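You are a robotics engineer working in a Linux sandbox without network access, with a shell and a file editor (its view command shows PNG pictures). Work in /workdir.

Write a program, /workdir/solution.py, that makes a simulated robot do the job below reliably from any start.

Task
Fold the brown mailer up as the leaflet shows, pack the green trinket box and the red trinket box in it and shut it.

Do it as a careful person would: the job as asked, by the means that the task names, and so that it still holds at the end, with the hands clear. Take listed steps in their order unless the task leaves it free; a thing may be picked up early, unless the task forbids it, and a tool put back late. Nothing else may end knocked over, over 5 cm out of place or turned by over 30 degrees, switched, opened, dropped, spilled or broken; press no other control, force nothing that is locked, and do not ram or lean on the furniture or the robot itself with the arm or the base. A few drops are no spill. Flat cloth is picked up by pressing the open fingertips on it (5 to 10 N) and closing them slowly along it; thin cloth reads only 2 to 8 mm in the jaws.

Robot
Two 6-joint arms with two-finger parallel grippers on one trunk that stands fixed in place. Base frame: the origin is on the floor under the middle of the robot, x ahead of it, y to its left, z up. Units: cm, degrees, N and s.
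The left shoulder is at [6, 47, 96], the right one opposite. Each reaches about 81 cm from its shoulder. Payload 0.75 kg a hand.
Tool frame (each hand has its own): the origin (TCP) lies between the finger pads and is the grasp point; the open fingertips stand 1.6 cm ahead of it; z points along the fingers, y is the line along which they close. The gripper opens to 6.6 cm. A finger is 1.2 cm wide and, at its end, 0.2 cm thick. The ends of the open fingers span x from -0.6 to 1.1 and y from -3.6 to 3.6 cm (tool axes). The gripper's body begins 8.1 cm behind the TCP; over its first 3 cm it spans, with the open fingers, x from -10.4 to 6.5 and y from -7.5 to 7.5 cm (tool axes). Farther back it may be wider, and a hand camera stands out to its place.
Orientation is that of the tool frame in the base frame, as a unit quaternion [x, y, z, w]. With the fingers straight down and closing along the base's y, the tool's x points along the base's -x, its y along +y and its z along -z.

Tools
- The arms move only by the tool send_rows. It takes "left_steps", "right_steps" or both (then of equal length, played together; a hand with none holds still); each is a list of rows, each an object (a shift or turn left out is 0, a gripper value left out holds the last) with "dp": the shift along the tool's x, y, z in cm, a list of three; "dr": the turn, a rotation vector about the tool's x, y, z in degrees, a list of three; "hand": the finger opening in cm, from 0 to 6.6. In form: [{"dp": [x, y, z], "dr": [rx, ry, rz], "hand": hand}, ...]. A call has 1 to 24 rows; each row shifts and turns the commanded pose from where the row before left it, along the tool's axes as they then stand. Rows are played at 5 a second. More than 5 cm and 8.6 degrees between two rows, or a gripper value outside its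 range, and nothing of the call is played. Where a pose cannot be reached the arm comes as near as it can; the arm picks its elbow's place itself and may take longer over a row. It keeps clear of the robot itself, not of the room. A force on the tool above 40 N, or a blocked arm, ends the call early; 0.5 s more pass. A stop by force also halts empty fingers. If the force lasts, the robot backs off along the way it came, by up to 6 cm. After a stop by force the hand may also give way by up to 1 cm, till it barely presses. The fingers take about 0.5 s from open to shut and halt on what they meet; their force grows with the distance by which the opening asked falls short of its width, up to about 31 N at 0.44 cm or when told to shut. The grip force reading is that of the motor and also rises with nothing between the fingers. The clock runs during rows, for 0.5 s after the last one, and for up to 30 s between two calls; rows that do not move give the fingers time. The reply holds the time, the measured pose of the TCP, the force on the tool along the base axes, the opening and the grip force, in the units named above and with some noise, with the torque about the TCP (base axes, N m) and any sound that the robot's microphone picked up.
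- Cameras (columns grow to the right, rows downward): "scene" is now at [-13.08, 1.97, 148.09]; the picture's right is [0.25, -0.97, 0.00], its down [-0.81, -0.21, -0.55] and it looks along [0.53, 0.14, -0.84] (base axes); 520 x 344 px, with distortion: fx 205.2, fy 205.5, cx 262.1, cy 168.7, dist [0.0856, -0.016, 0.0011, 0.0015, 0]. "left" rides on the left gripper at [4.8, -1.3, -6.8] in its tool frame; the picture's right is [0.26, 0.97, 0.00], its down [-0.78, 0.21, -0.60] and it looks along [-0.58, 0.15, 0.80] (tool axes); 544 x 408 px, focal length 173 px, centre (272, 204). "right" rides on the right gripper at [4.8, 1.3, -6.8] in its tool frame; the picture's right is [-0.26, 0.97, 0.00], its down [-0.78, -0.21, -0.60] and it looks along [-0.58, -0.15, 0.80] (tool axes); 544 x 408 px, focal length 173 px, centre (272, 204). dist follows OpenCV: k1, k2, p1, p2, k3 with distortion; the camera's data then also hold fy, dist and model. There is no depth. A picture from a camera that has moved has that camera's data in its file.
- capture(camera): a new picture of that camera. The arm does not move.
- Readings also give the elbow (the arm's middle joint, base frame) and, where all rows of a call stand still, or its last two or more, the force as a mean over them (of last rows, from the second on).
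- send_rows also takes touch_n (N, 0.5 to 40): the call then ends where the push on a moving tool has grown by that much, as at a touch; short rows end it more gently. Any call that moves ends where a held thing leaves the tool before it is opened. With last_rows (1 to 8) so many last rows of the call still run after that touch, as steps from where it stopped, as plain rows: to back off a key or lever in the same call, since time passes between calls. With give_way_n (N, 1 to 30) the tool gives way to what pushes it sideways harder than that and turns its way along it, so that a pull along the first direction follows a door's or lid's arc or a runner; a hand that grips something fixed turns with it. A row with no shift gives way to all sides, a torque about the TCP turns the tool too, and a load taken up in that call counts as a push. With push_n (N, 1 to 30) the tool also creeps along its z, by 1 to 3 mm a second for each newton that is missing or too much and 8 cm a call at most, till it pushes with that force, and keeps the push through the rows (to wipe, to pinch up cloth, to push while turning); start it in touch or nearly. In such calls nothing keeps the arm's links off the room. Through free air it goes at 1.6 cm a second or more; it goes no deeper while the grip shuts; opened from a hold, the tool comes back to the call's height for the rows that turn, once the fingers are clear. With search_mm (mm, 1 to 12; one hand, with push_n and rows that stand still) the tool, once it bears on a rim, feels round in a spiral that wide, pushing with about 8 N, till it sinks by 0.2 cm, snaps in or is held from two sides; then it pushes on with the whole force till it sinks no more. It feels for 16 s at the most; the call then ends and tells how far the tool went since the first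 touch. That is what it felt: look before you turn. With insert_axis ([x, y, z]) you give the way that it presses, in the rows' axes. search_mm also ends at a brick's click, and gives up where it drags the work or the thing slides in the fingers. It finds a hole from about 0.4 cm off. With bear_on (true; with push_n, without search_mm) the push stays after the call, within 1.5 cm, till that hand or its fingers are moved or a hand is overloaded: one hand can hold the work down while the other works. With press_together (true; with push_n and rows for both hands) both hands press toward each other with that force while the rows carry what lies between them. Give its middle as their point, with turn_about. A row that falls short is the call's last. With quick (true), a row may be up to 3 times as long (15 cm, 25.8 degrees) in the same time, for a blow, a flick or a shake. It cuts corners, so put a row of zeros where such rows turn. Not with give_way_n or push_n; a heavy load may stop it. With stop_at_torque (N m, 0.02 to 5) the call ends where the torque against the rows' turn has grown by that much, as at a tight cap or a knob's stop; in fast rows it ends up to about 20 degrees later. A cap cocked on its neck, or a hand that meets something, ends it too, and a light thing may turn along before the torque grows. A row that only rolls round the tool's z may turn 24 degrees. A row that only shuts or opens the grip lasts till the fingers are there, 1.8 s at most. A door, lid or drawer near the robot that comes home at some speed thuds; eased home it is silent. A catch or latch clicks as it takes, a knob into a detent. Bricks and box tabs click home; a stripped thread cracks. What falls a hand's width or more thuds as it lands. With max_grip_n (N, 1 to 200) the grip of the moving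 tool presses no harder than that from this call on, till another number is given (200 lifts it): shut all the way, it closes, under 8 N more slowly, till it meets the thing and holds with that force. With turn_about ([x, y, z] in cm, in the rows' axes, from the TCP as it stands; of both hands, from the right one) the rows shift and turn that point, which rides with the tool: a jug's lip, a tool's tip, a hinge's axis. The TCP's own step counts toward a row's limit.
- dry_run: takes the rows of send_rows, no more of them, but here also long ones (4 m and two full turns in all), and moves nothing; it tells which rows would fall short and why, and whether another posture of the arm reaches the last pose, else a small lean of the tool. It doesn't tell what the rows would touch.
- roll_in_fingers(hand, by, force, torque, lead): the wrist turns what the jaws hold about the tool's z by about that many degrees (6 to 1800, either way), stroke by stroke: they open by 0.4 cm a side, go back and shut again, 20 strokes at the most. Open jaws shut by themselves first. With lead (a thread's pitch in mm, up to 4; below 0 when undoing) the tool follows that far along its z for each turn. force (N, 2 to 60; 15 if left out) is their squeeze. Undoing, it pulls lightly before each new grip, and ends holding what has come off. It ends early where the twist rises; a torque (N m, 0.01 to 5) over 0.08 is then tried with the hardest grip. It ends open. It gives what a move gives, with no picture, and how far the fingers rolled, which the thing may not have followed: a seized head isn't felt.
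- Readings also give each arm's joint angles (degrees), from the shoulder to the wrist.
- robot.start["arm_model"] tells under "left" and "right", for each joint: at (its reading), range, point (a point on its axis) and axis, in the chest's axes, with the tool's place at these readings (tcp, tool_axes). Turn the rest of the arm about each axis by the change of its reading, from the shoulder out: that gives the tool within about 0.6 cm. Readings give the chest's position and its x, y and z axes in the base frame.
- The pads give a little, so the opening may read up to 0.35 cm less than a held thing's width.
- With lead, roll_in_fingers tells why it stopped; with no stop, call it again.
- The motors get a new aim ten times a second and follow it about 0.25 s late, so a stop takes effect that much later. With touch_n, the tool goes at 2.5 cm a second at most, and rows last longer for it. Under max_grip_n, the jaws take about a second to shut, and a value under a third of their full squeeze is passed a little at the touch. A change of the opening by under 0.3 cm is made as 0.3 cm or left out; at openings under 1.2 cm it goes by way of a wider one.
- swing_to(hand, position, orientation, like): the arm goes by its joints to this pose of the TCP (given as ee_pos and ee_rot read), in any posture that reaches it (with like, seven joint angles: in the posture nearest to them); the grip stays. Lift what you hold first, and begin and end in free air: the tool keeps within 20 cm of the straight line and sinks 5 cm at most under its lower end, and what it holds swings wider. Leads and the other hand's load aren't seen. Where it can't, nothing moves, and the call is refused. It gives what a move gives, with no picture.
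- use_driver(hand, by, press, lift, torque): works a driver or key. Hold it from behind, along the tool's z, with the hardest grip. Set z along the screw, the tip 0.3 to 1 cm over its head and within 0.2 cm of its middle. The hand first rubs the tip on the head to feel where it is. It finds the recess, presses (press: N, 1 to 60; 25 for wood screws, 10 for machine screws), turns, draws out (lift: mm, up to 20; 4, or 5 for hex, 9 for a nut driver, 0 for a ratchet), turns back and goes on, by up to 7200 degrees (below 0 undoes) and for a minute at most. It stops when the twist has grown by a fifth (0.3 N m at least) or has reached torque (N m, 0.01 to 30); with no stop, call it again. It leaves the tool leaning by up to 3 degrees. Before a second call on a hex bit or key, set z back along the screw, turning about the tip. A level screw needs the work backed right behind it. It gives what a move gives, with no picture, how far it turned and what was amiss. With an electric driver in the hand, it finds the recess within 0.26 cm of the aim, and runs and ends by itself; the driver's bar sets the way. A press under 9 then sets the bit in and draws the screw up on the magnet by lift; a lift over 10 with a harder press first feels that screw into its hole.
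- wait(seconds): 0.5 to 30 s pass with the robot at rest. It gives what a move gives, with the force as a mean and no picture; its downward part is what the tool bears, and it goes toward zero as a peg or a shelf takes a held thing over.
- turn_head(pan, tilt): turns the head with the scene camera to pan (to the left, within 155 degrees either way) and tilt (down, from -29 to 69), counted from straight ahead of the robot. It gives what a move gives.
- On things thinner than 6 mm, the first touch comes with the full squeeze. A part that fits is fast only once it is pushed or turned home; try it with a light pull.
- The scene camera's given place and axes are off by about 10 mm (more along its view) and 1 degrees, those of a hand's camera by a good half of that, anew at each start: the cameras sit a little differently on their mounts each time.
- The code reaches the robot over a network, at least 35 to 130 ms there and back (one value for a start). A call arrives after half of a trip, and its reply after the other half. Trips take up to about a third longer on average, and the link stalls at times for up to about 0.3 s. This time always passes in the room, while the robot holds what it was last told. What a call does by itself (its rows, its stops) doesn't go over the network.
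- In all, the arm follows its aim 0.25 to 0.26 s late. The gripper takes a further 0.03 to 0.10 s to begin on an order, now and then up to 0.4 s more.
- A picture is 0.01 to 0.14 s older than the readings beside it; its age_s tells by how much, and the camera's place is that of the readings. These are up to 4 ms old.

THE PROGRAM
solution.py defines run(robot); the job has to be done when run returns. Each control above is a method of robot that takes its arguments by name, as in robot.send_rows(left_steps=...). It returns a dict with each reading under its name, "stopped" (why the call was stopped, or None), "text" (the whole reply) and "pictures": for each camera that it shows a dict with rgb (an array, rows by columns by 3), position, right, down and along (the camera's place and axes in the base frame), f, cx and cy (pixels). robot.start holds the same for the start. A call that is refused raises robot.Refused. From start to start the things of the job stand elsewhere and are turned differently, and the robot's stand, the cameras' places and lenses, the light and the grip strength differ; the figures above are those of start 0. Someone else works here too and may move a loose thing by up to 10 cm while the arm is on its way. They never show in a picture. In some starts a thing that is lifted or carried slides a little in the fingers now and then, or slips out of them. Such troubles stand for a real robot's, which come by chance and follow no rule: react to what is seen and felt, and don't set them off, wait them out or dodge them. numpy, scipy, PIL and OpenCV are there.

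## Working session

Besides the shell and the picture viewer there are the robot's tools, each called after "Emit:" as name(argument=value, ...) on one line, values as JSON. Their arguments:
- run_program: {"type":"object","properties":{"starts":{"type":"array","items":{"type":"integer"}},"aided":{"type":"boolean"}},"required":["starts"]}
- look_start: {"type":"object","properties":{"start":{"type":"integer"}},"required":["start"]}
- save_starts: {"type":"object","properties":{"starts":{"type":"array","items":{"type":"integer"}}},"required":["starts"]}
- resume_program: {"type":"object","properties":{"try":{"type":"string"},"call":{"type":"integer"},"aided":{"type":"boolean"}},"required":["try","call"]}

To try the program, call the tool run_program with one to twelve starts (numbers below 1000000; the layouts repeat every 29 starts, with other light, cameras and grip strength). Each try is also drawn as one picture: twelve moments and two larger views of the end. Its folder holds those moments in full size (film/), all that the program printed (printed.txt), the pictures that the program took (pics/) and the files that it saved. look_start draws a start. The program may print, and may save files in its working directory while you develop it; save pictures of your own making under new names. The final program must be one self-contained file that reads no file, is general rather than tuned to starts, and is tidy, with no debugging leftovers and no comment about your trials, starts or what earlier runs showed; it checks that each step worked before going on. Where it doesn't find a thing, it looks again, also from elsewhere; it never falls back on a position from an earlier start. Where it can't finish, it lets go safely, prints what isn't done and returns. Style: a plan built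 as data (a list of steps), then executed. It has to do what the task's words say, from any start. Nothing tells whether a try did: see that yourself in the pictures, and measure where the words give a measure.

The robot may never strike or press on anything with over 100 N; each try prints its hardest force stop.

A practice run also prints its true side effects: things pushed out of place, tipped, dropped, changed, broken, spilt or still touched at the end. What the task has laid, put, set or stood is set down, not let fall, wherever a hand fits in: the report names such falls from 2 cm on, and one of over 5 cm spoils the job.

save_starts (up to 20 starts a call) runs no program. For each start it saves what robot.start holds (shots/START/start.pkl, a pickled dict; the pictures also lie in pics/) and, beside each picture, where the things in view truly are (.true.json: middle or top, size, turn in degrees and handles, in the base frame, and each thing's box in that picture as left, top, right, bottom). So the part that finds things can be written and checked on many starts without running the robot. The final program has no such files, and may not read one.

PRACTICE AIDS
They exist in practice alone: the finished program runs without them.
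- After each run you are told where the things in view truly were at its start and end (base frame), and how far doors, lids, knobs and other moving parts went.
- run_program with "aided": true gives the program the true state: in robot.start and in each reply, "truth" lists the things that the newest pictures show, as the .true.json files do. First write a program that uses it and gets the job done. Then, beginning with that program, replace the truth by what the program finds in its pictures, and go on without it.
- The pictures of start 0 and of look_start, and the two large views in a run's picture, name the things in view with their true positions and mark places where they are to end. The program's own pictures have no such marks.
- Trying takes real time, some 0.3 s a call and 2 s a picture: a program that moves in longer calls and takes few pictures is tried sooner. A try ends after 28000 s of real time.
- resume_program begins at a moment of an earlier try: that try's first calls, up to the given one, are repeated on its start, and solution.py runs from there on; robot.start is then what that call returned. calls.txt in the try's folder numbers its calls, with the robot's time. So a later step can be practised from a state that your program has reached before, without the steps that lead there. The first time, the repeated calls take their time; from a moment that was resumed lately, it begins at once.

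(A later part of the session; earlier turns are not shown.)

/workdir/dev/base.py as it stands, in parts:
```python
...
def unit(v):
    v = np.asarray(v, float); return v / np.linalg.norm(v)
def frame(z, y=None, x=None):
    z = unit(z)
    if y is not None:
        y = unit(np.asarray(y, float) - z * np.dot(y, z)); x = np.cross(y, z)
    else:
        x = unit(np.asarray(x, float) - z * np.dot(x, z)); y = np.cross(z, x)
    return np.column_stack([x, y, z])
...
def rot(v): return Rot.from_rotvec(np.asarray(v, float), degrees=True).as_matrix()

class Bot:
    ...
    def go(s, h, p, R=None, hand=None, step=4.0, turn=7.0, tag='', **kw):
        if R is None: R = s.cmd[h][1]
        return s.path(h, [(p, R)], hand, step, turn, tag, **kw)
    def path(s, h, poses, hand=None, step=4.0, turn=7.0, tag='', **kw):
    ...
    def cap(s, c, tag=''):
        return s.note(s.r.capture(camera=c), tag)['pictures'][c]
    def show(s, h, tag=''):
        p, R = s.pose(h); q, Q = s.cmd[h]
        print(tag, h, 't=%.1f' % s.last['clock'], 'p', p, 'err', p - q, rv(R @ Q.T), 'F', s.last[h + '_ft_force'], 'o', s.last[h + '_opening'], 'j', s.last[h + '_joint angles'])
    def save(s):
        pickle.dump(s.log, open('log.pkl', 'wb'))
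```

View /workdir/runs/003_start10/film.png

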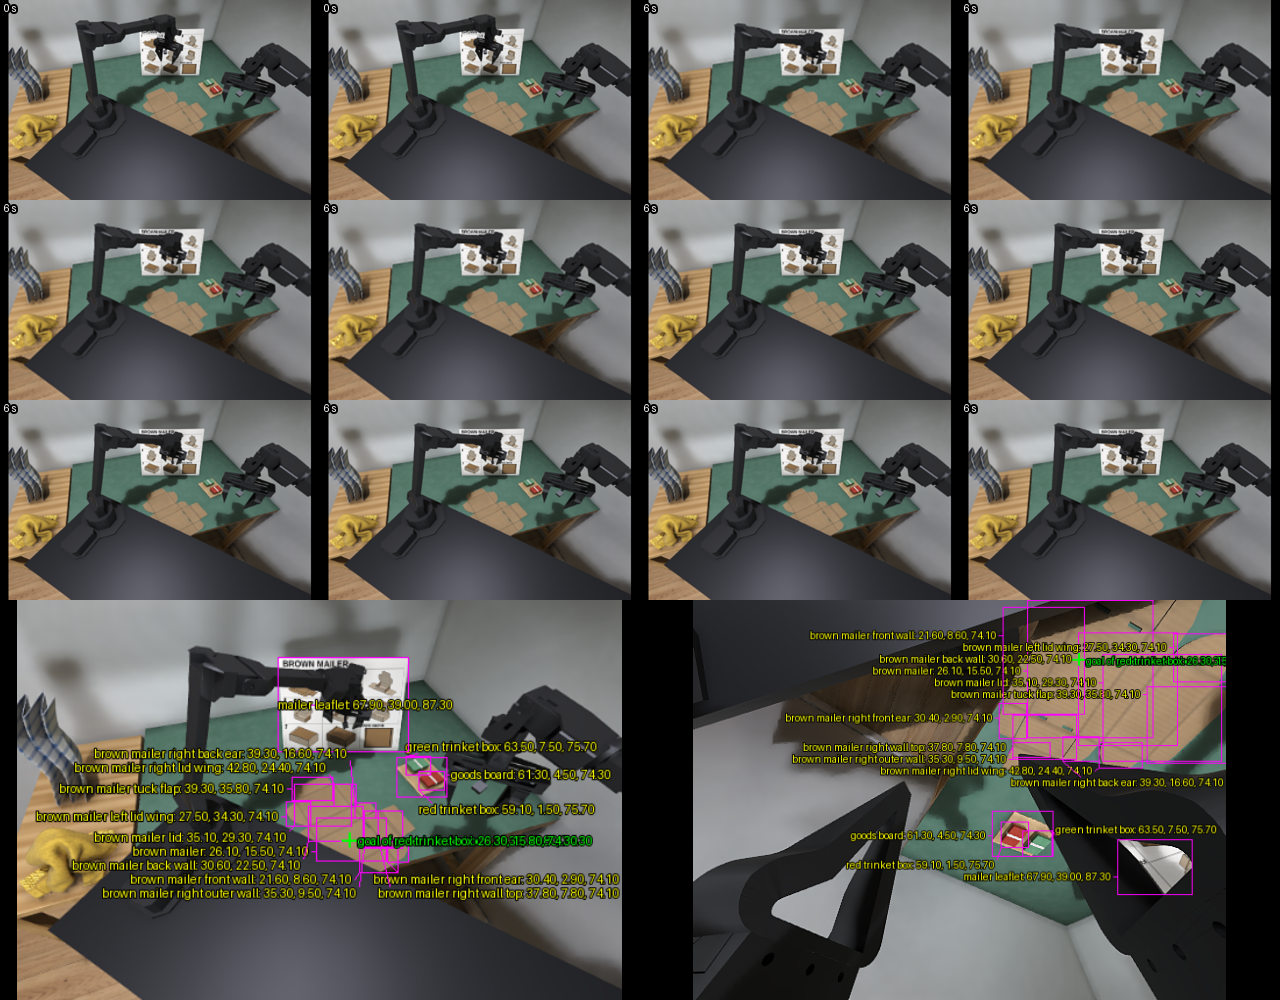

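```bash
cd /workdir; python3 -c "
from PIL import Image
a=Image.open('runs/003_start10/pics/002_left.png').rotate(180);b=Image.open('runs/003_start10/pics/004_left.png').rotate(180)
W=Image.new('RGB',(1088*2,816)); W.paste(a.resize((1088,816),Image.LANCZOS),(0,0)); W.paste(b.resize((1088,816),Image.LANCZOS),(1088,0)); W.save('view/a.png')"
```

```text
(no output)
```

View /workdir/view/a.png

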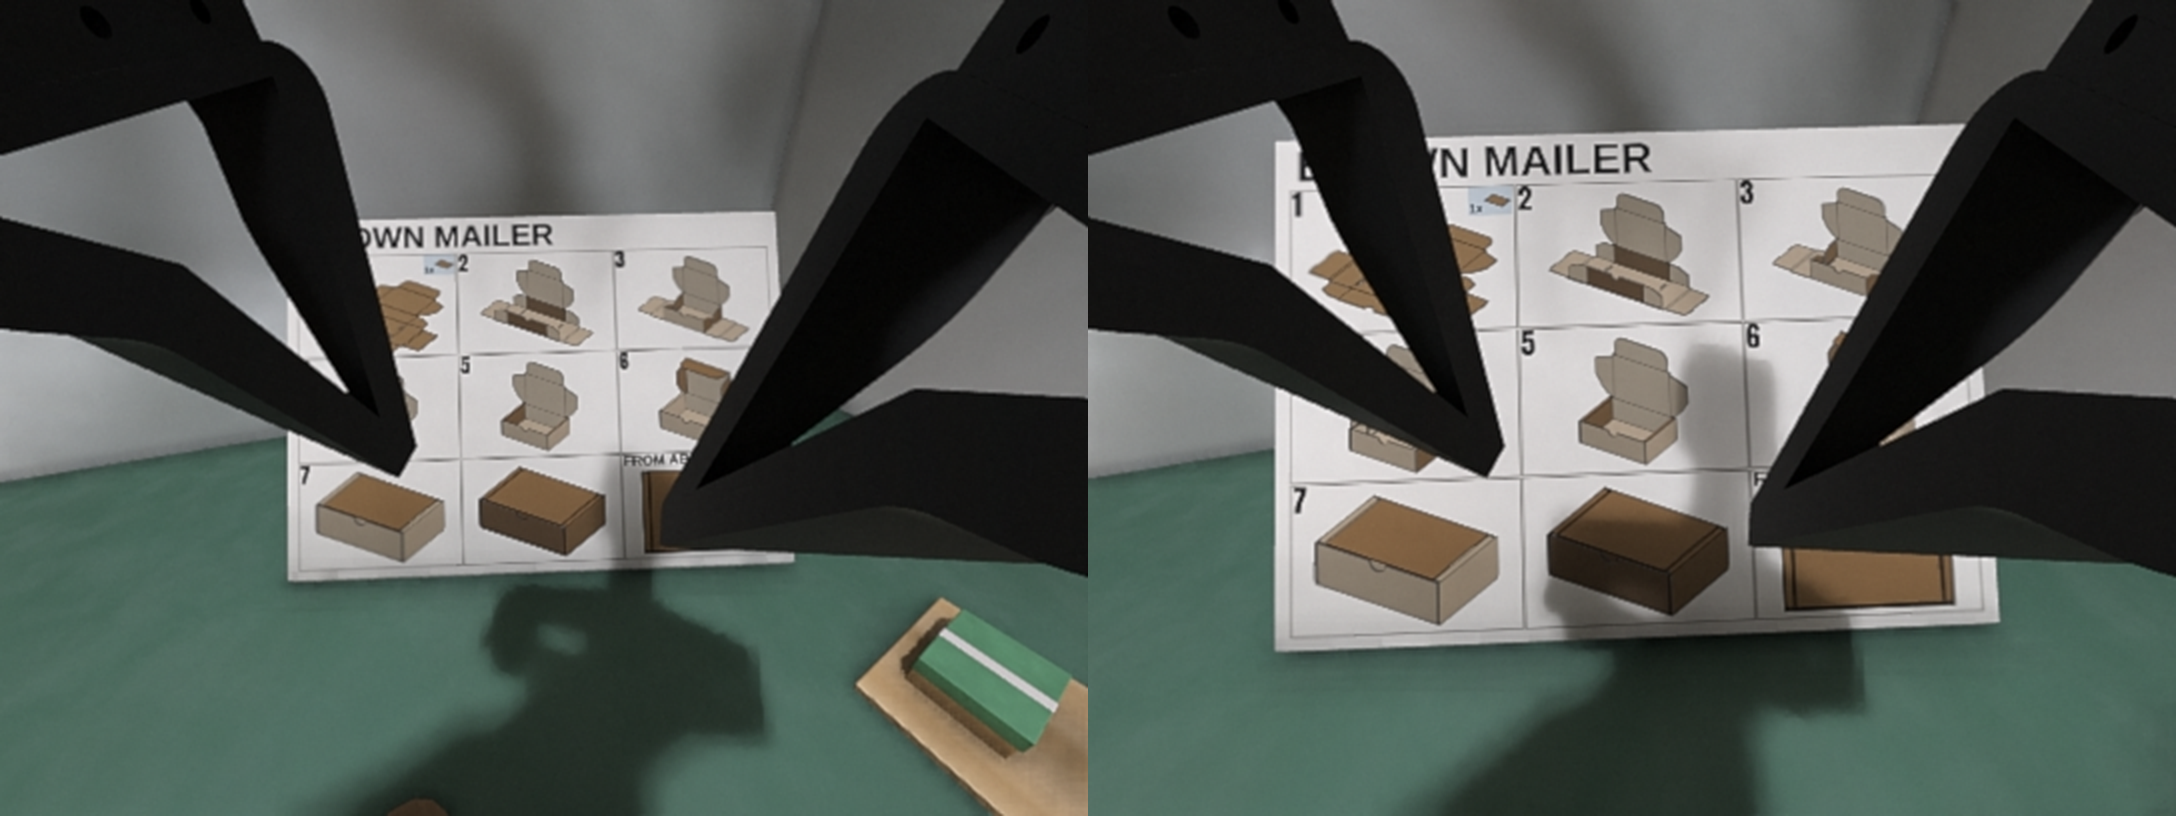

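```bash
cd /workdir; python3 -m pip list 2>/dev/null | head -30; cat > dev/util.py <<'E'
import pickle,json,numpy as np,cv2
from PIL import Image
def load(s): return pickle.load(open(f'/workdir/shots/{s}/start.pkl','rb'))
def truth(s):
    T={}
    for c in ['scene','left','right']:
        for t in json.load(open(f'/workdir/shots/{s}/pics/000_{c}.true.json'))['things']: T[t['name']]=t
    return T
def proj(p,X):
    X=np.asarray(X,float)-p['position']; x=X@p['right'];y=X@p['down'];z=X@p['along']
    z=np.where(z>1e-3,z,1e-3);x=x/z;y=y/z
    if 'dist' in p:
        k1,k2,p1,p2,k3=p['dist']; r=x*x+y*y; f=1+k1*r+k2*r*r+k3*r**3
        f=np.where(r>4,100,f)
        x,y=x*f+2*p1*x*y+p2*(r+2*x*x),y*f+p1*(r+2*y*y)+2*p2*x*y
    return np.stack([p['cx']+p['f']*x,p['cy']+p.get('fy',p['f'])*y],-1)
def top(p,z,x0,x1,y0,y1,s):
    X,Y=np.meshgrid(np.arange(x1,x0,-1/s),np.arange(y1,y0,-1/s),indexing='ij')
    uv=proj(p,np.stack([X,Y,0*X+z],-1)).astype(np.float32)
    return cv2.remap(p['rgb'],uv[...,0],uv[...,1],cv2.INTER_LINEAR)
E
python3 - <<'E'
import sys; sys.path.insert(0,'/workdir/dev')
from util import *
ims=[]
for s in range(29):
    p=load(s)['pictures']['scene']; im=top(p,74,0,110,-55,65,2.5)
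    f=lambda x,y:(int((65-y)*2.5),int((110-x)*2.5))
    for sy in(47,-47):
        cv2.circle(im,f(6,sy),150,(255,255,0),1)
    cv2.drawMarker(im,f(40,0),(255,0,0),0,8); cv2.drawMarker(im,f(40,10),(255,0,0),0,8)
    cv2.putText(im,str(s),(5,20),0,0.6,(255,255,0),2); ims.append(im)
ims.append(ims[0]*0)
Image.fromarray(np.vstack([np.hstack(ims[i:i+6]) for i in range(0,30,6)])).save('/workdir/view/a.png')
E
```

```text
(no output)
```

View /workdir/view/a.png

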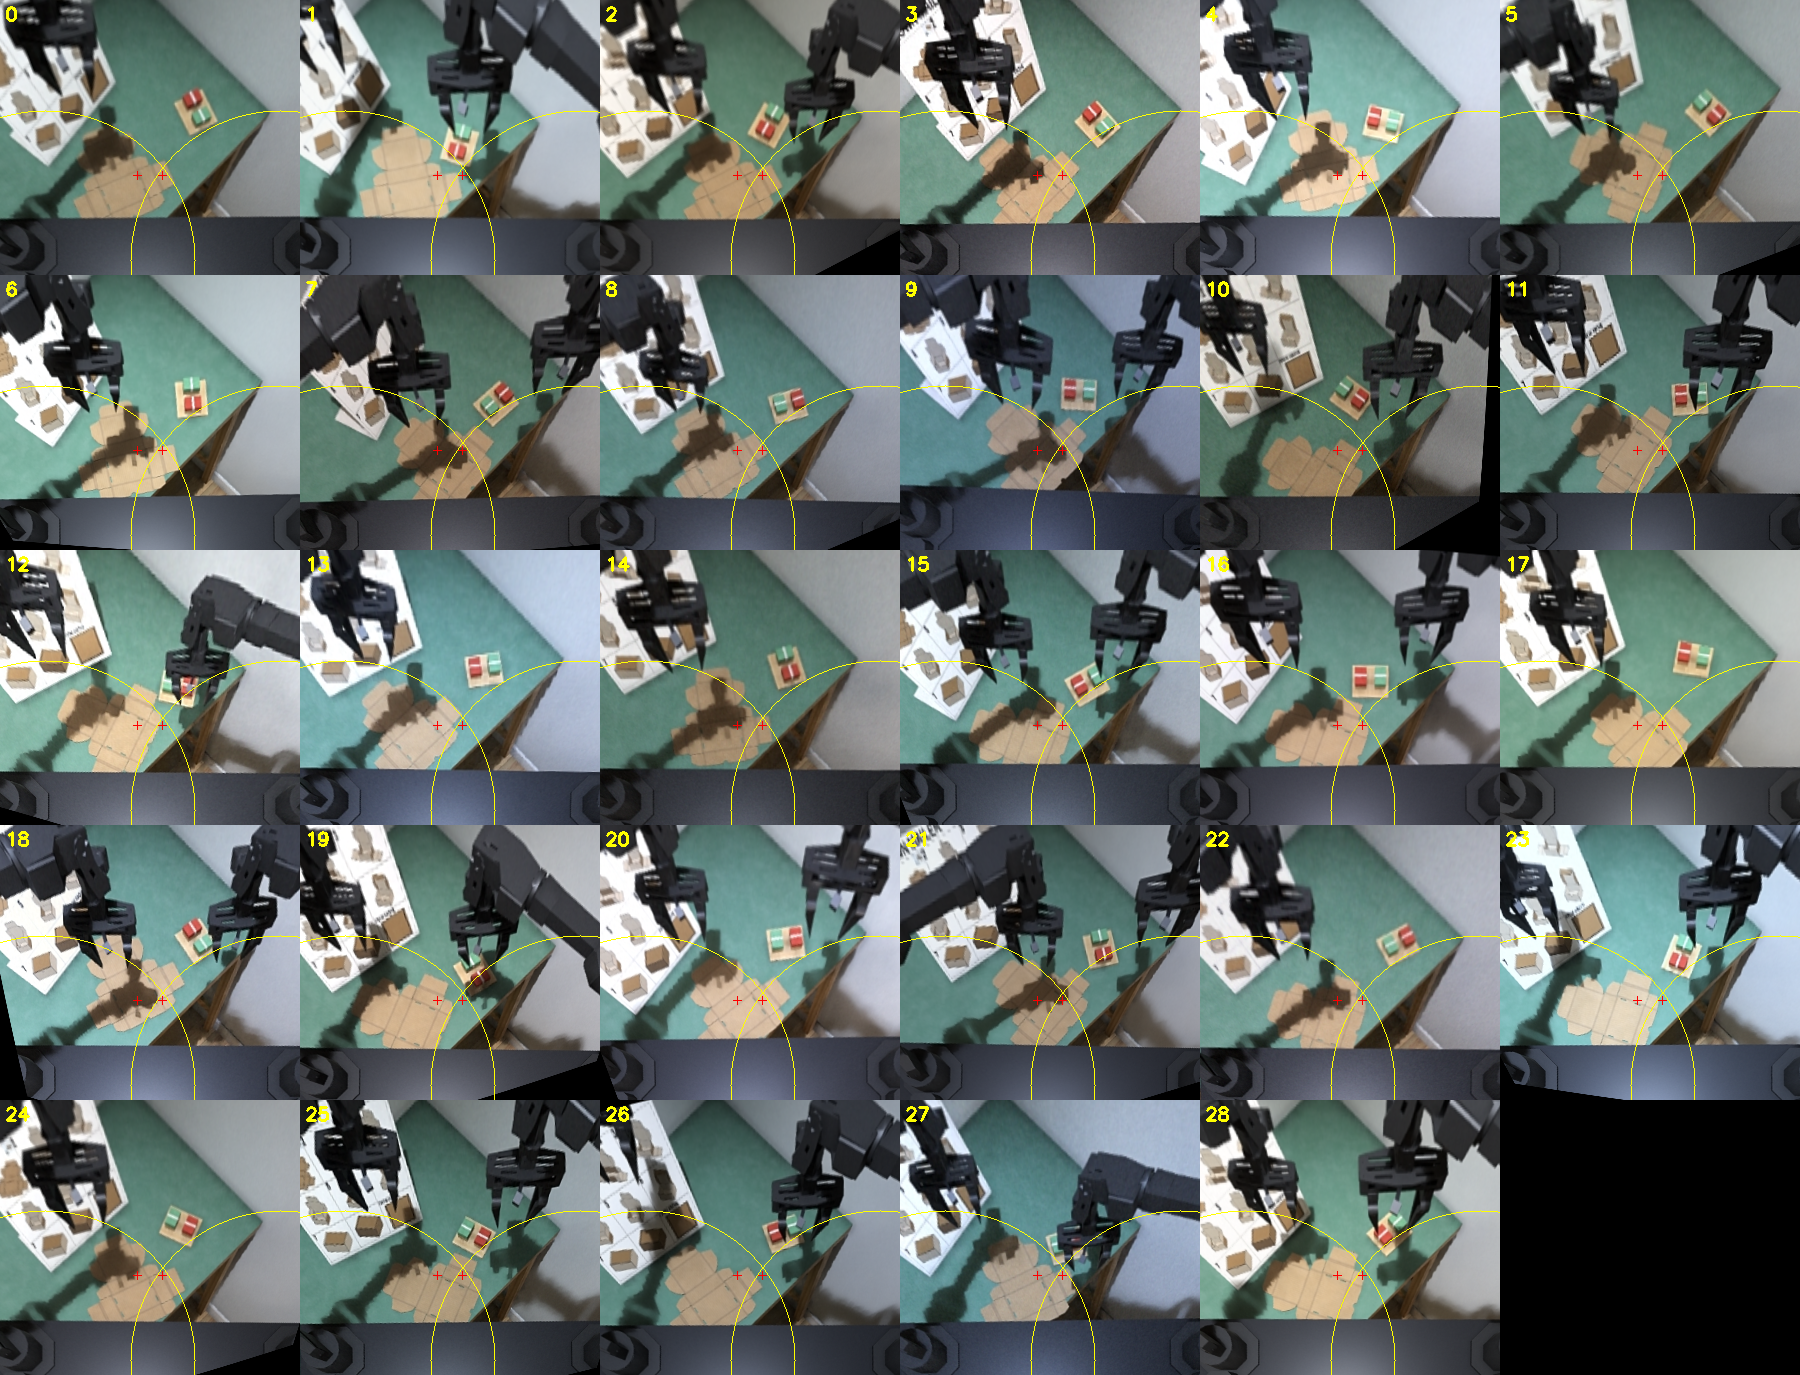

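```bash
cd /workdir; cat >> dev/base.py <<'E'

def ortho(M):
    u, _, vt = np.linalg.svd(M); return u @ vt
CAM_R = {'left': ortho(np.array([[0.26, 0.97, 0], [-0.78, 0.21, -0.6], [-0.58, 0.15, 0.8]]).T),
         'right': ortho(np.array([[-0.26, 0.97, 0], [-0.78, -0.21, -0.6], [-0.58, -0.15, 0.8]]).T)}
CAM_P = {'left': np.array([4.8, -1.3, -6.8]), 'right': np.array([4.8, 1.3, -6.8])}
def cam_pose(h, c, at, up):
    al = unit(np.asarray(at, float) - c); right = unit(np.cross(al, up)); down = np.cross(al, right)
    R = np.column_stack([right, down, al]) @ CAM_R[h].T
    return c - R @ CAM_P[h], R
def T_(b, rep=None):
    return {t['name'].replace('brown mailer', '').strip() or 'floor': t for t in (rep or b.last).get('truth', [])}
def Rz(a): return rot([0, 0, a])
E
cat > dev/e2.py <<'E'
def run(robot):
    b = Bot(robot)
    try:
        m = T_(b)['floor']; M = Rz(m['yaw']); c = np.array(m['centre'])
        for k, (o, at) in enumerate([([0, 3, 28], [0, 8, 0]), ([0, -2, 17], [0, 2, 0]), ([0, 14, 16], [0, 20, 0]), ([-9, 0, 15], [-9, 3, 0]), ([9, 2, 15], [9, 5, 0])]):
            p, R = cam_pose('left', c + M @ o, c + M @ at, M @ [0, -1, 0])
            rep = b.go('left', p, R); b.show('left'); b.cap('left', 'blank')
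        b.go('left', [38, 25, 100], frame([0, 0, -1], [0, 1, 0]))
        # right gripper as a model
        P = np.array([42, -12, 97.])
        for yaw, hand in [(0, 6.6), (90, 6.6), (90, 0), (0, 0)]:
            b.go('right', P, Rz(yaw) @ frame([0, 0, -1], [0, 1, 0]), hand=hand); b.r.wait(seconds=1); b.show('right')
            p, R = cam_pose('left', P + [0, 24, 5], P + [0, 0, 1], [0, 0, -1])
            b.go('left', p, R); b.show('left'); b.cap('left', 'grip')
    finally:
        b.save()
E
cat dev/base.py dev/e2.py > solution.py
```

```text
(no output)
```

Emit:
run_program(starts=[4], aided=true)

```text
start 4: the program ran to its end; ended at 33 s after 27 calls; force stops 0; side effects: none; picture: runs/004_start4/film.png
truly, at the start (base frame, cm): brown mailer middle [36.8, 13.6, 74.1], turned -76.0 degrees; green trinket box middle [57.3, -11.4, 75.7], turned 76.0 degrees; brown mailer inside top [37.2, 13.7, 74.3], turned -76.0 degrees; red trinket box middle [59.2, -4.3, 75.7], turned 76.0 degrees; brown mailer front wall middle [28.8, 11.6, 74.1], turned to 0.0 degrees (shut 90.0, open 0.0); brown mailer left front ear middle [26.4, 21.8, 74.1], turned to -0.0 degrees (shut 90.0, open 0.0); brown mailer left outer wall middle [34.2, 24.3, 74.1], turned to -0.0 degrees (shut 90.0, open 0.0); brown mailer left wall top middle [33.5, 27.2, 74.1], turned to 0.0 degrees (shut 90.0, open 0.0); brown mailer left inner wall middle [32.8, 30.0, 74.1], turned to 0.0 degrees (shut 90.0, open 0.0); brown mailer back wall middle [44.9, 15.6, 74.1], turned to -0.0 degrees (shut 90.0, open 0.0); brown mailer left back ear middle [42.3, 25.7, 74.1], turned to 0.0 degrees (shut 90.0, open 0.0); brown mailer right front ear middle [31.4, 1.5, 74.1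], turned to -0.0 degrees (shut 90.0, open 0.0); brown mailer right outer wall middle [39.5, 2.9, 74.1], turned to -0.0 degrees (shut 90.0, open 0.0); brown mailer right wall top middle [40.2, 0.0, 74.1], turned to 0.0 degrees (shut 90.0, open 0.0); brown mailer right back ear middle [47.3, 5.4, 74.1], turned to 0.0 degrees (shut 90.0, open 0.0); brown mailer lid middle [52.8, 17.5, 74.1], turned to -0.0 degrees (shut 90.0, open 0.0)
truly, at the end (base frame, cm): brown mailer middle [36.8, 13.6, 74.1], turned -76.0 degrees; green trinket box middle [57.3, -11.4, 75.7], turned 76.0 degrees; brown mailer inside top [37.2, 13.7, 74.3], turned -76.0 degrees; red trinket box middle [59.2, -4.3, 75.7], turned 76.0 degrees; brown mailer right inner wall middle [40.9, -2.8, 74.1], turned to 0.0 degrees (shut 90.0, open 0.0); brown mailer right wall top middle [40.2, 0.0, 74.1], turned to 0.0 degrees (shut 90.0, open 0.0); brown mailer right outer wall middle [39.5, 2.9, 74.1], turned to -0.0 degrees (shut 90.0, open 0.0); goods board middle [58.3, -7.9, 74.3], turned 76.0 degrees; brown mailer right back ear middle [47.3, 5.4, 74.1], turned to 0.0 degrees (shut 90.0, open 0.0); brown mailer right front ear middle [31.4, 1.5, 74.1], turned to -0.0 degrees (shut 90.0, open 0.0); brown mailer back wall middle [44.9, 15.6, 74.1], turned to -0.0 degrees (shut 90.0, open 0.0); brown mailer right lid wing middle [55.1, 8.7, 74.1], turned to 0.0 degrees (shut 90.0, open 0.0); brown mailer front wall middle [28.8, 11.6, 74.1], turned to 0.0 degrees (shut 90.0, open 0.0); brown mailer lid middle [52.8, 17.5, 74.1], turned to -0.0 degrees (shut 90.0, open 0.0); brown mailer left back ear middle [42.3, 25.7, 74.1], turned to 0.0 degrees (shut 90.0, open 0.0); brown mailer left outer wall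 middle [34.2, 24.3, 74.1], turned to -0.0 degrees (shut 90.0, open 0.0)
truly, parts that move: brown mailer front wall turns from 90 (shut) to 0 (open) degrees: 0 at the start, 0 to 0 on the way, 0 at the end; brown mailer left front ear turns from 90 (shut) to 0 (open) degrees: -0 at the start, -0 to -0 on the way, -0 at the end; brown mailer left outer wall turns from 90 (shut) to 0 (open) degrees: -0 at the start, -0 to -0 on the way, -0 at the end; brown mailer left wall top turns from 90 (shut) to 0 (open) degrees: 0 at the start, 0 to 0 on the way, 0 at the end; brown mailer left inner wall turns from 90 (shut) to 0 (open) degrees: 0 at the start, 0 to 0 on the way, 0 at the end; brown mailer back wall turns from 90 (shut) to 0 (open) degrees: -0 at the start, -0 to -0 on the way, -0 at the end; brown mailer left back ear turns from 90 (shut) to 0 (open) degrees: 0 at the start, 0 to 0 on the way, 0 at the end; brown mailer right front ear turns from 90 (shut) to 0 (open) degrees: -0 at the start, -0 to -0 on the way, -0 at the end
 left t=1.4 p [41.1  14.85 93.65] err [ 0.04  0.15 -0.14] [ 0.43 -0.23  0.18] F [-5.0, 4.3, -1.1] o 6.6 j [34.6, 38.7, 0.0, 59.2, 19.5, 100.0, 34.2]
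 left t=2.6 p [37.07 13.71 82.76] err [ 0.42  0.11 -0.12] [-0.07  0.57  0.36] F [3.0, -2.2, -0.7] o 6.6 j [38.8, 39.5, 0.0, 79.1, 19.4, 77.3, 31.2]
 left t=4.3 p [53.29 17.46 82.43] err [ 0.12 -0.26  0.25] [-0.38  0.18 -0.27] F [-7.5, 4.0, 0.7] o 6.6 j [28.1, 66.2, 0.0, 25.8, 11.2, 100.2, 27.6]
 left t=6.0 p [36.45 22.58 80.5 ] err [ 0.31 -0.17 -0.32] [0.08 0.24 0.47] F [4.4, -2.3, -2.7] o 6.6 j [29.9, 33.9, 0.0, 95.6, 18.5, 70.6, 20.0]
 left t=7.6 p [42.14  6.11 80.64] err [-0.3   0.34 -0.18] [ 0.32  0.43 -0.07] F [-6.2, 5.8, -0.2] o 6.6 j [41.1, 64.5, 0.0, 34.9, 20.7, 96.1, 39.5]
 right t=13.0 p [ 41.97 -12.49  96.35] err [-0.03 -0.49 -0.65] [-1.38  0.34  0.46] F [-4.2, -4.1, -1.3] o 6.6 j [44.1, 30.5, 0.0, 64.3, -0.7, 86.4, 43.8]
 left t=18.3 p [ 41.83   3.85 100.39] err [-0.21  0.15 -0.15] [0.29 0.28 0.33] F [-3.8, 3.2, -1.3] o 6.6 j [39.4, 22.6, 0.0, 80.0, 40.9, 54.0, -82.9]
 right t=21.5 p [ 42.1  -12.36  96.36] err [ 0.1  -0.36 -0.64] [-1.22  0.24 -0.32] F [-1.5, -1.4, 0.1] o 6.6 j [44.1, 30.8, 0.0, 63.7, -0.8, 86.5, -45.6]
 left t=23.8 p [ 41.89   3.79 100.46] err [-0.15  0.09 -0.08] [0.03 0.2  0.27] F [-3.5, 1.8, -0.6] o 6.6 j [39.4, 22.7, 0.0, 79.8, 41.1, 54.1, -83.0]
 right t=25.0 p [ 42.11 -12.37  96.34] err [ 0.11 -0.37 -0.66] [-1.22  0.24 -0.16] F [-1.5, -2.7, -0.8] o 0.0 j [44.1, 30.8, 0.0, 63.7, -0.8, 86.5, -45.6]
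 left t=27.4 p [ 41.94   3.76 100.48] err [-0.1   0.06 -0.06] [0.03 0.2  0.27] F [-2.0, 2.0, -1.1] o 6.6 j [39.3, 22.7, 0.0, 79.7, 41.1, 54.1, -83.0]
 right t=30.6 p [ 42.13 -12.39  96.29] err [ 0.13 -0.39 -0.71] [-1.38  0.23  0.46] F [-1.9, -2.1, 0.4] o 0.0 j [44.1, 30.9, 0.0, 63.7, -0.9, 86.6, 43.6]
 left t=32.9 p [ 41.98   3.74 100.49] err [-0.06  0.04 -0.05] [0.03 0.2  0.27] F [-2.8, 1.3, 0.4] o 6.6 j [39.3, 22.8, 0.0, 79.6, 41.1, 54.1, -83.0]
```

```bash
cd /workdir; ls runs runs/*4/pics
```

```text
runs:
003_start10
004_start4

runs/004_start4/pics:
000_left.json
000_left.png
000_right.json
000_right.png
000_scene.json
000_scene.png
002_left.json
002_left.png
004_left.json
004_left.png
006_left.json
006_left.png
009_left.json
009_left.png
011_left.json
011_left.png
018_left.json
018_left.png
023_left.json
023_left.png
027_left.json
027_left.png
032_left.json
032_left.png
```

```bash
cd /workdir; cat >> dev/util.py <<'E'
import glob
def rundir(n): return glob.glob(f'/workdir/runs/{int(n):03d}_*')[0]
def tile(ims,cols,scale=1,out='/workdir/view/a.png'):
    h=max(i.shape[0] for i in ims); w=max(i.shape[1] for i in ims)
    rows=(len(ims)+cols-1)//cols; W=np.zeros((rows*h,cols*w,3),np.uint8)
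    for k,i in enumerate(ims): W[k//cols*h:k//cols*h+i.shape[0],k%cols*w:k%cols*w+i.shape[1]]=i[...,:3]
    if scale!=1: W=cv2.resize(W,None,fx=scale,fy=scale,interpolation=cv2.INTER_CUBIC if scale>1 else cv2.INTER_AREA)
    Image.fromarray(W).save(out)
def rpic(f):
    p={k:(np.array(v) if isinstance(v,list) else v) for k,v in json.load(open(f[:-4]+'.json')).items()}; p['rgb']=np.array(Image.open(f).convert('RGB')); p['name']=f.split('/')[-1][:-4]; return p
def pics(n): return [rpic(f) for f in sorted(glob.glob(rundir(n)+'/pics/*.png'))]
def gam(im,g=0.6): return (255*(im/255.)**g).astype(np.uint8)
E
python3 - <<'E'
import sys; sys.path.insert(0,'/workdir/dev')
from util import *
P=pics(4)[3:]
tile([p['rgb'] for p in P[:5]]+[gam(p['rgb'],.5) for p in P[5:]],3)
E
```

```text
(no output)
```

View /workdir/view/a.png

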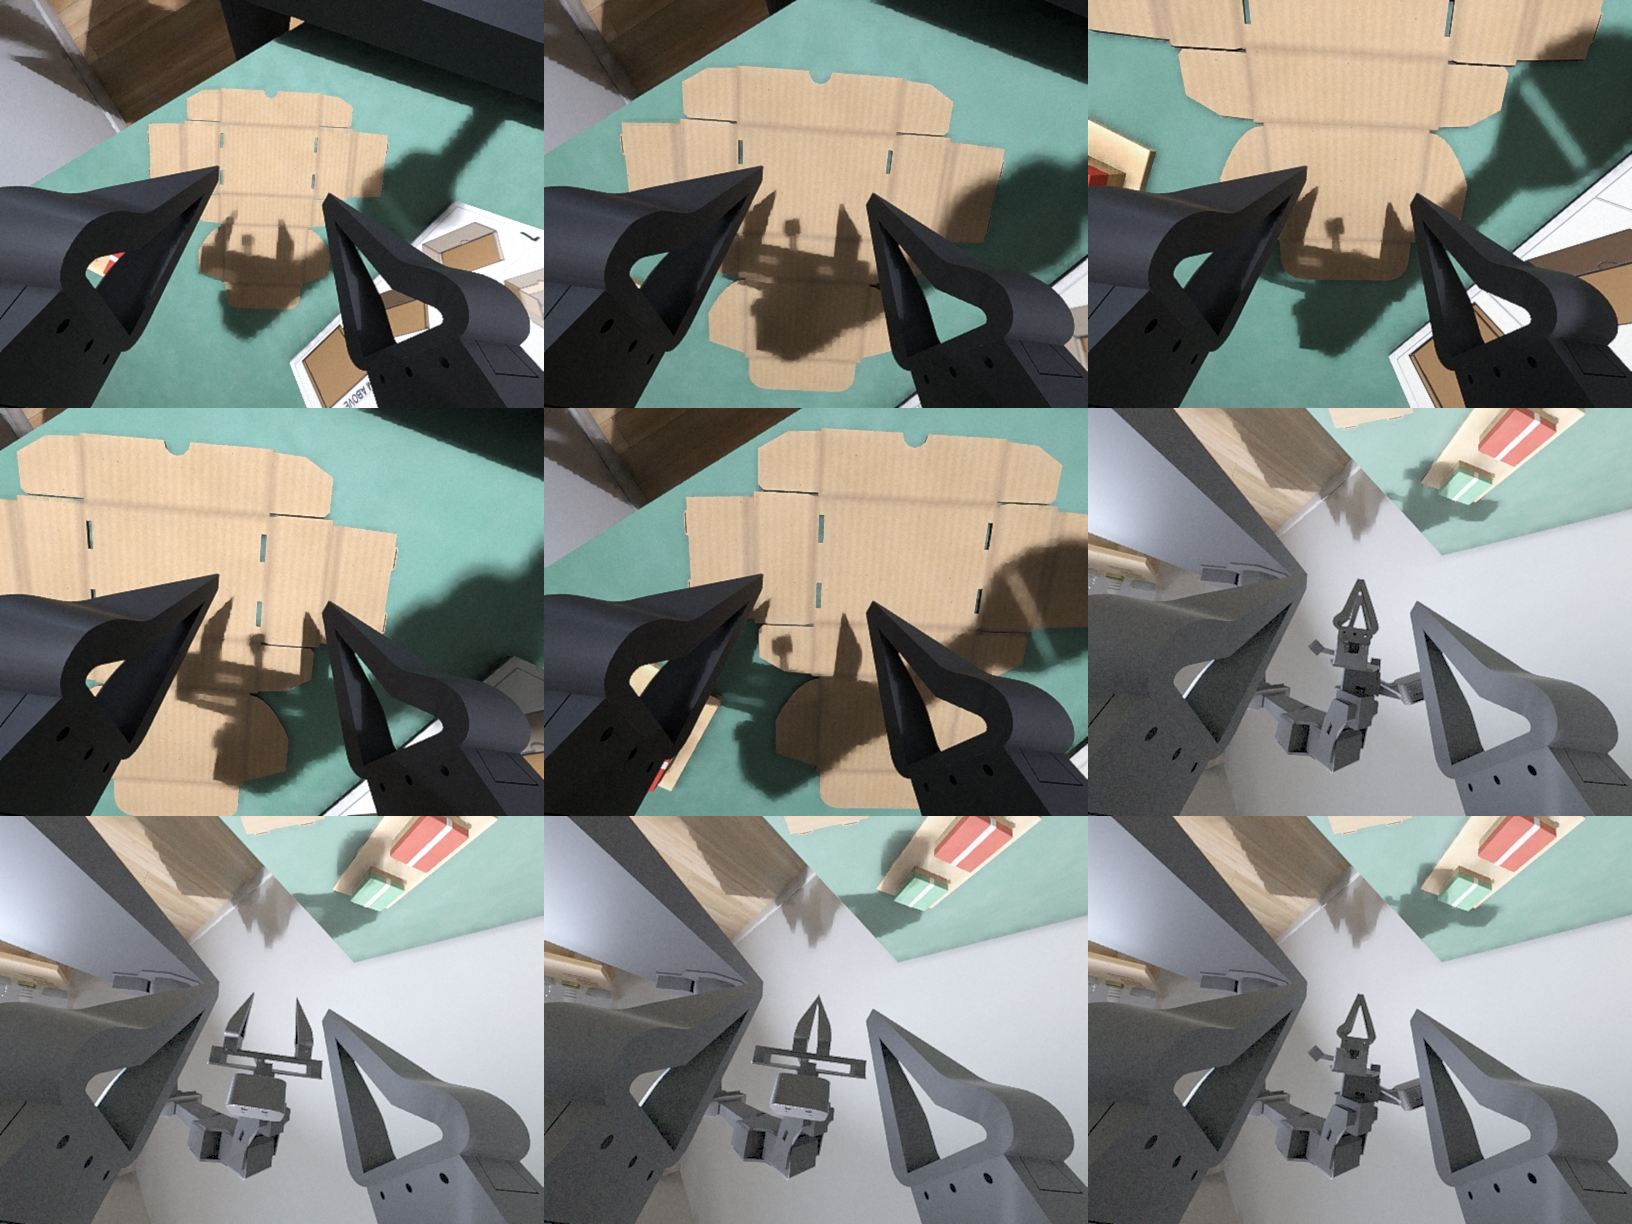

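```bash
cd /workdir; python3 - <<'E'
import sys; sys.path.insert(0,'/workdir/dev')
from util import *
from scipy.spatial.transform import Rotation as Rot
L=pickle.load(open(rundir(4)+'/log.pkl','rb'))
ims=[];last=None
k=0
for tag,rep,cmd in L:
    if 'right_ee_pos' in rep: last=rep
    if tag=='grip':
        p=rep['pictures']['left']; R=Rot.from_quat(last['right_ee_rot']).as_matrix(); P=np.array(last['right_ee_pos'])
        s=22; A,Z=np.meshgrid(np.arange(-12,12,1/s),np.arange(-22,4,1/s))
        ax=0 if k in(0,3) else 1
        off=3.6 if k==0 else 0.3 if k==3 else 0
        X=P+A[...,None]*R[:,ax]+Z[...,None]*R[:,2]+off*R[:,1]
        uv=proj(p,X).astype(np.float32); im=gam(cv2.remap(p['rgb'],uv[...,0],uv[...,1],cv2.INTER_CUBIC),.6).copy()
        for a in range(-12,13,2):
            for z in range(-22,5,2): cv2.circle(im,(int((a+12)*s),int((z+22)*s)),1 if a or z else 4,(255,0,0) if a and z else (255,255,0),-1)
        ims.append(im);k+=1
tile(ims[1:],3)
E
```

```text
(no output)
```

View /workdir/view/a.png

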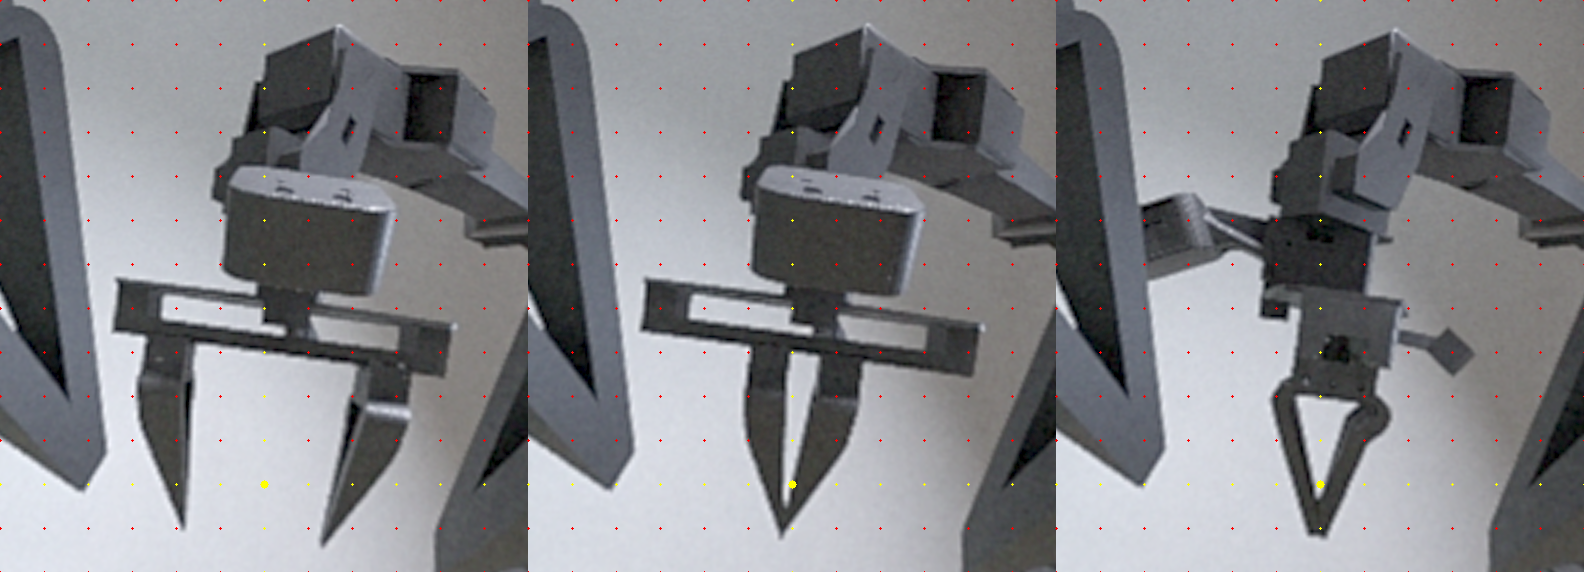

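```bash
cd /workdir; cat > dev/outline.py <<'E'
import sys; sys.path.insert(0,'/workdir/dev')
from util import *
from scipy.spatial.transform import Rotation as Rot
from scipy.optimize import minimize
from scipy.ndimage import map_coordinates, gaussian_filter
P=pics(4)[3:8]
c=np.array([36.8,13.6,74.3]); M=Rot.from_euler('z',-76,degrees=True).as_matrix()
half=[(0,-10.95),(8,-10.95),(8,-10.6),(11,-10.6),(12.9,-9),(12.9,-6),(8.3,-5.7),(13.6,-5.6),(14.3,-5.4),(19.4,-5.4),(19.4,5.4),(14.3,5.4),(13.6,5.6),(8.3,5.7),(12.9,6),(12.9,9),(11,10.6),(8,10.6),(7.2,11),(9.5,12.5),(11,16),(11,19),(7.2,21.7),(7.2,25),(5.5,26.5),(0,26.5)]
poly=np.array(half+[(-x,y) for x,y in half[::-1]])
def cam(p,v):
    q=dict(p); R=Rot.from_rotvec(v[3:]/20).as_matrix()
    q['position']=M.T@(p['position']-c)+v[:3]
    for k in('right','down','along'): q[k]=R@M.T@p[k]
    return q
S=10
X,Y=np.meshgrid(np.arange(-23,23,.25),np.arange(-14,30,.25)); G=np.stack([X,Y,0*X],-1)
mask=np.zeros(X.shape,np.uint8); cv2.fillPoly(mask,[np.round((poly-[-23,-14])*4*16).astype(np.int32)],1,shift=4)
lines=[((-8,y),(8,y)) for y in(-5.65,5.65)]+[((-7,y),(7,y)) for y in(10.94,21.91)]
for s in(1,-1): lines+=[((s*x,-5),(s*x,5)) for x in(8.33,13.63,14.3)]+[((s*8,6),(s*8,10.5)),((s*8,-6),(s*8,-10.5)),((s*7.2,11.5),(s*7.2,21))]
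LP=np.concatenate([np.linspace(a,b,30) for a,b in lines]); LP=np.c_[LP,0*LP[:,0]]
outs=[];wts=[]
for p in P:
    im=p['rgb'].astype(float); sc=(im[...,0]-im[...,1])/(im.sum(-1)+20); sc=np.clip(sc/0.03,-1,1)*(im[...,0]>45)*(abs(im[...,1]-im[...,2])>3)
    v=np.zeros(6)
    for sg in(6,3,1.5):
        g=gaussian_filter(sc,sg)
        def f(v):
            uv=proj(cam(p,v),G); return -(map_coordinates(g,[uv[...,1],uv[...,0]],order=1)*(2.*mask-1)).mean()
        v=minimize(f,v,method='Powell').x
    l=np.log(im[...,0]+5); hp=np.clip(gaussian_filter(l,1.2)-gaussian_filter(l,4),-.05,.05)*(gaussian_filter(sc,3)>.9)
    def f(v):
        uv=proj(cam(p,v),LP); return map_coordinates(hp,[uv[...,1],uv[...,0]],order=1).mean()
    v0=v; v=minimize(f,v,method='Nelder-Mead',options=dict(initial_simplex=v+np.vstack([np.zeros(6),np.eye(6)*.15]),maxiter=3000,xatol=1e-3,fatol=1e-8)).x
    print(np.round(v0,2),np.round(v[:3],2),np.round(np.degrees(v[3:]/20),2))
    s=30; XX,YY=np.meshgrid(np.arange(-21,21,1/s),np.arange(28,-13,-1/s)); uv=proj(cam(p,v),np.stack([XX,YY,0*XX],-1)).astype(np.float32)
    o=cv2.remap(sc.astype(np.float32),uv[...,0],uv[...,1],cv2.INTER_LINEAR); w=cv2.remap(cv2.erode(((im[...,1]>30)&(im[...,2]<im[...,1])).astype(np.float32),np.ones((3,3))),uv[...,0],uv[...,1],cv2.INTER_LINEAR)
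    rgb=cv2.remap(p['rgb'],uv[...,0],uv[...,1],cv2.INTER_CUBIC).astype(float); w=w*(rgb[...,1]/150)**3/np.linalg.norm(np.stack([XX,YY,0*XX],-1)-cam(p,v)['position'],axis=-1)**4
    outs.append(rgb*w[...,None]);wts.append(w)
A=sum(outs);W=sum(wts); A=A+A[:,::-1];W=W+W[:,::-1]; A=(A/(W[...,None]+1e-14)).clip(0,255).astype(np.uint8)[:,21*30:].copy()
A=cv2.resize(A,None,fx=4/3,fy=4/3,interpolation=cv2.INTER_CUBIC)
for x in range(0,21):
    for y in range(-12,28):
        cv2.circle(A,(x*40,(28-y)*40),1 if x%5 or y%5 else 3,(255,0,0),-1)
for y in range(-10,28,5): cv2.putText(A,str(y),(0,(28-y)*40-4),0,.5,(0,0,255),1)
for x in range(0,21,5): cv2.putText(A,str(x),(x*40,15),0,.5,(0,0,255),1)
Image.fromarray(A).save('/workdir/view/a.png')
E
python3 dev/outline.py
```

```text
[-0.39  0.42  2.39 -1.22  0.15  0.69] [-0.66  0.52  1.98] [-3.41  0.16  2.46]
[ 0.37  0.03  2.15 -1.1   0.45  0.99] [-0.35  0.4   1.98] [-3.61  0.03  3.41]
[ 2.36  4.62  4.47 -8.67  2.05 -1.6 ] [2.42 5.51 3.83] [-25.89   6.44  -5.22]
[ 0.36 -0.08  3.45 -0.35 -0.54  1.99] [-0.07 -0.13  3.81] [-0.48 -1.76  6.07]
[-1.16  0.28  2.66 -1.11 -0.11  0.8 ] [-0.68  0.56  2.02] [-3.53  0.21  2.48]
```

View /workdir/view/a.png

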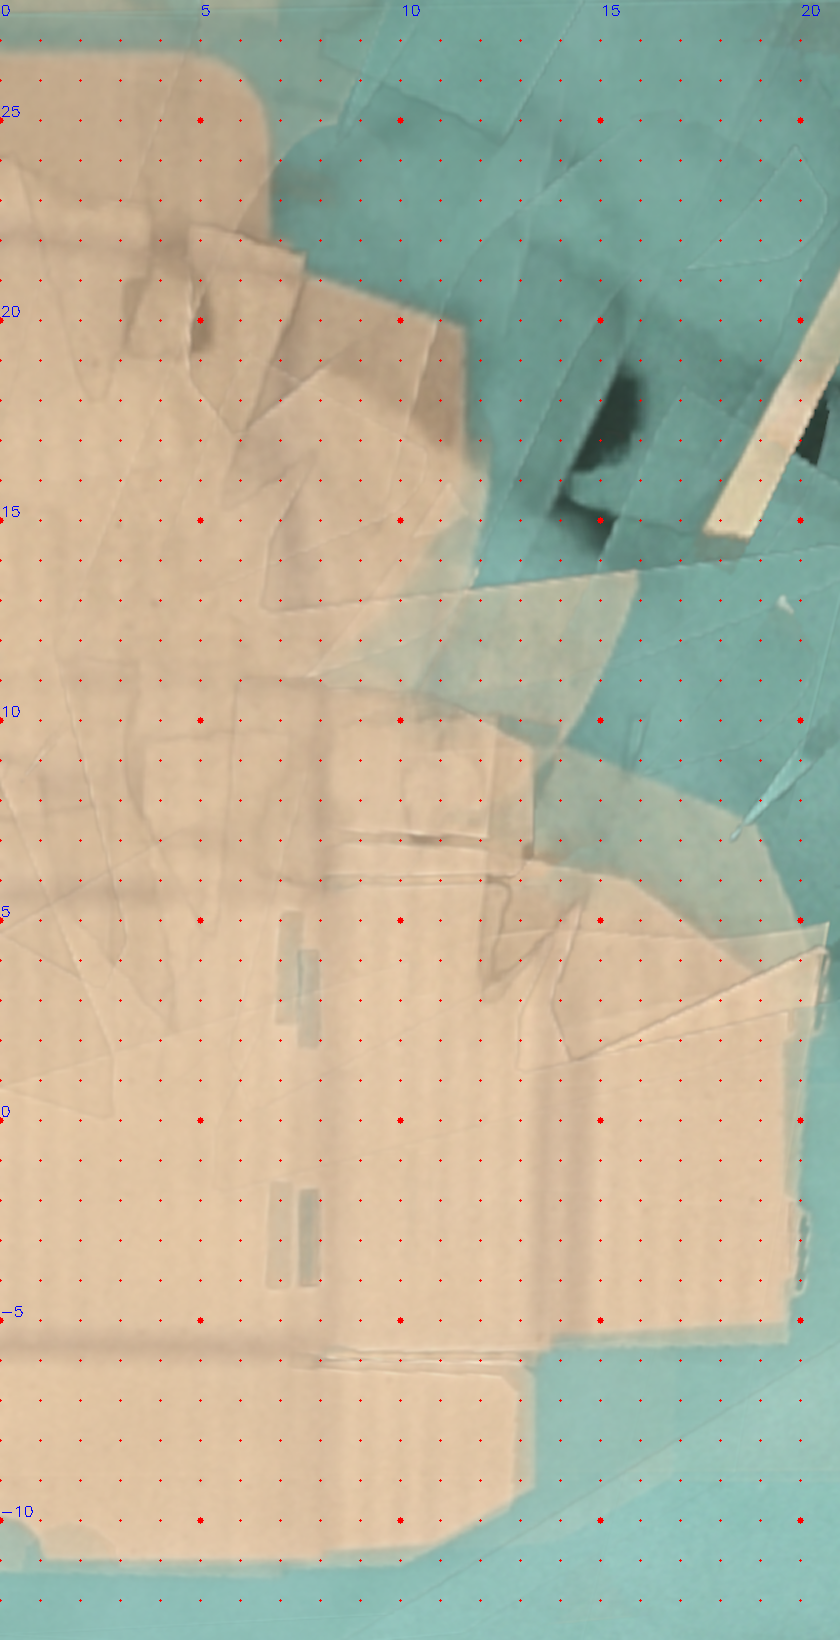

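```bash
cd /workdir; sed -i 's/^P=pics(4)\[3:8\]/P=[pics(4)[i] for i in (3,4,7)]/' dev/outline.py; sed -i 's/^Image.fromarray(A)/Image.fromarray(np.ascontiguousarray(np.rot90(A,-1)))/' dev/outline.py; python3 dev/outline.py
```

```text
[-0.39  0.42  2.39 -1.22  0.15  0.69] [-0.66  0.52  1.98] [-3.41  0.16  2.46]
[ 0.37  0.03  2.15 -1.1   0.45  0.99] [-0.35  0.4   1.98] [-3.61  0.03  3.41]
[-1.16  0.28  2.66 -1.11 -0.11  0.8 ] [-0.68  0.56  2.02] [-3.53  0.21  2.48]
```

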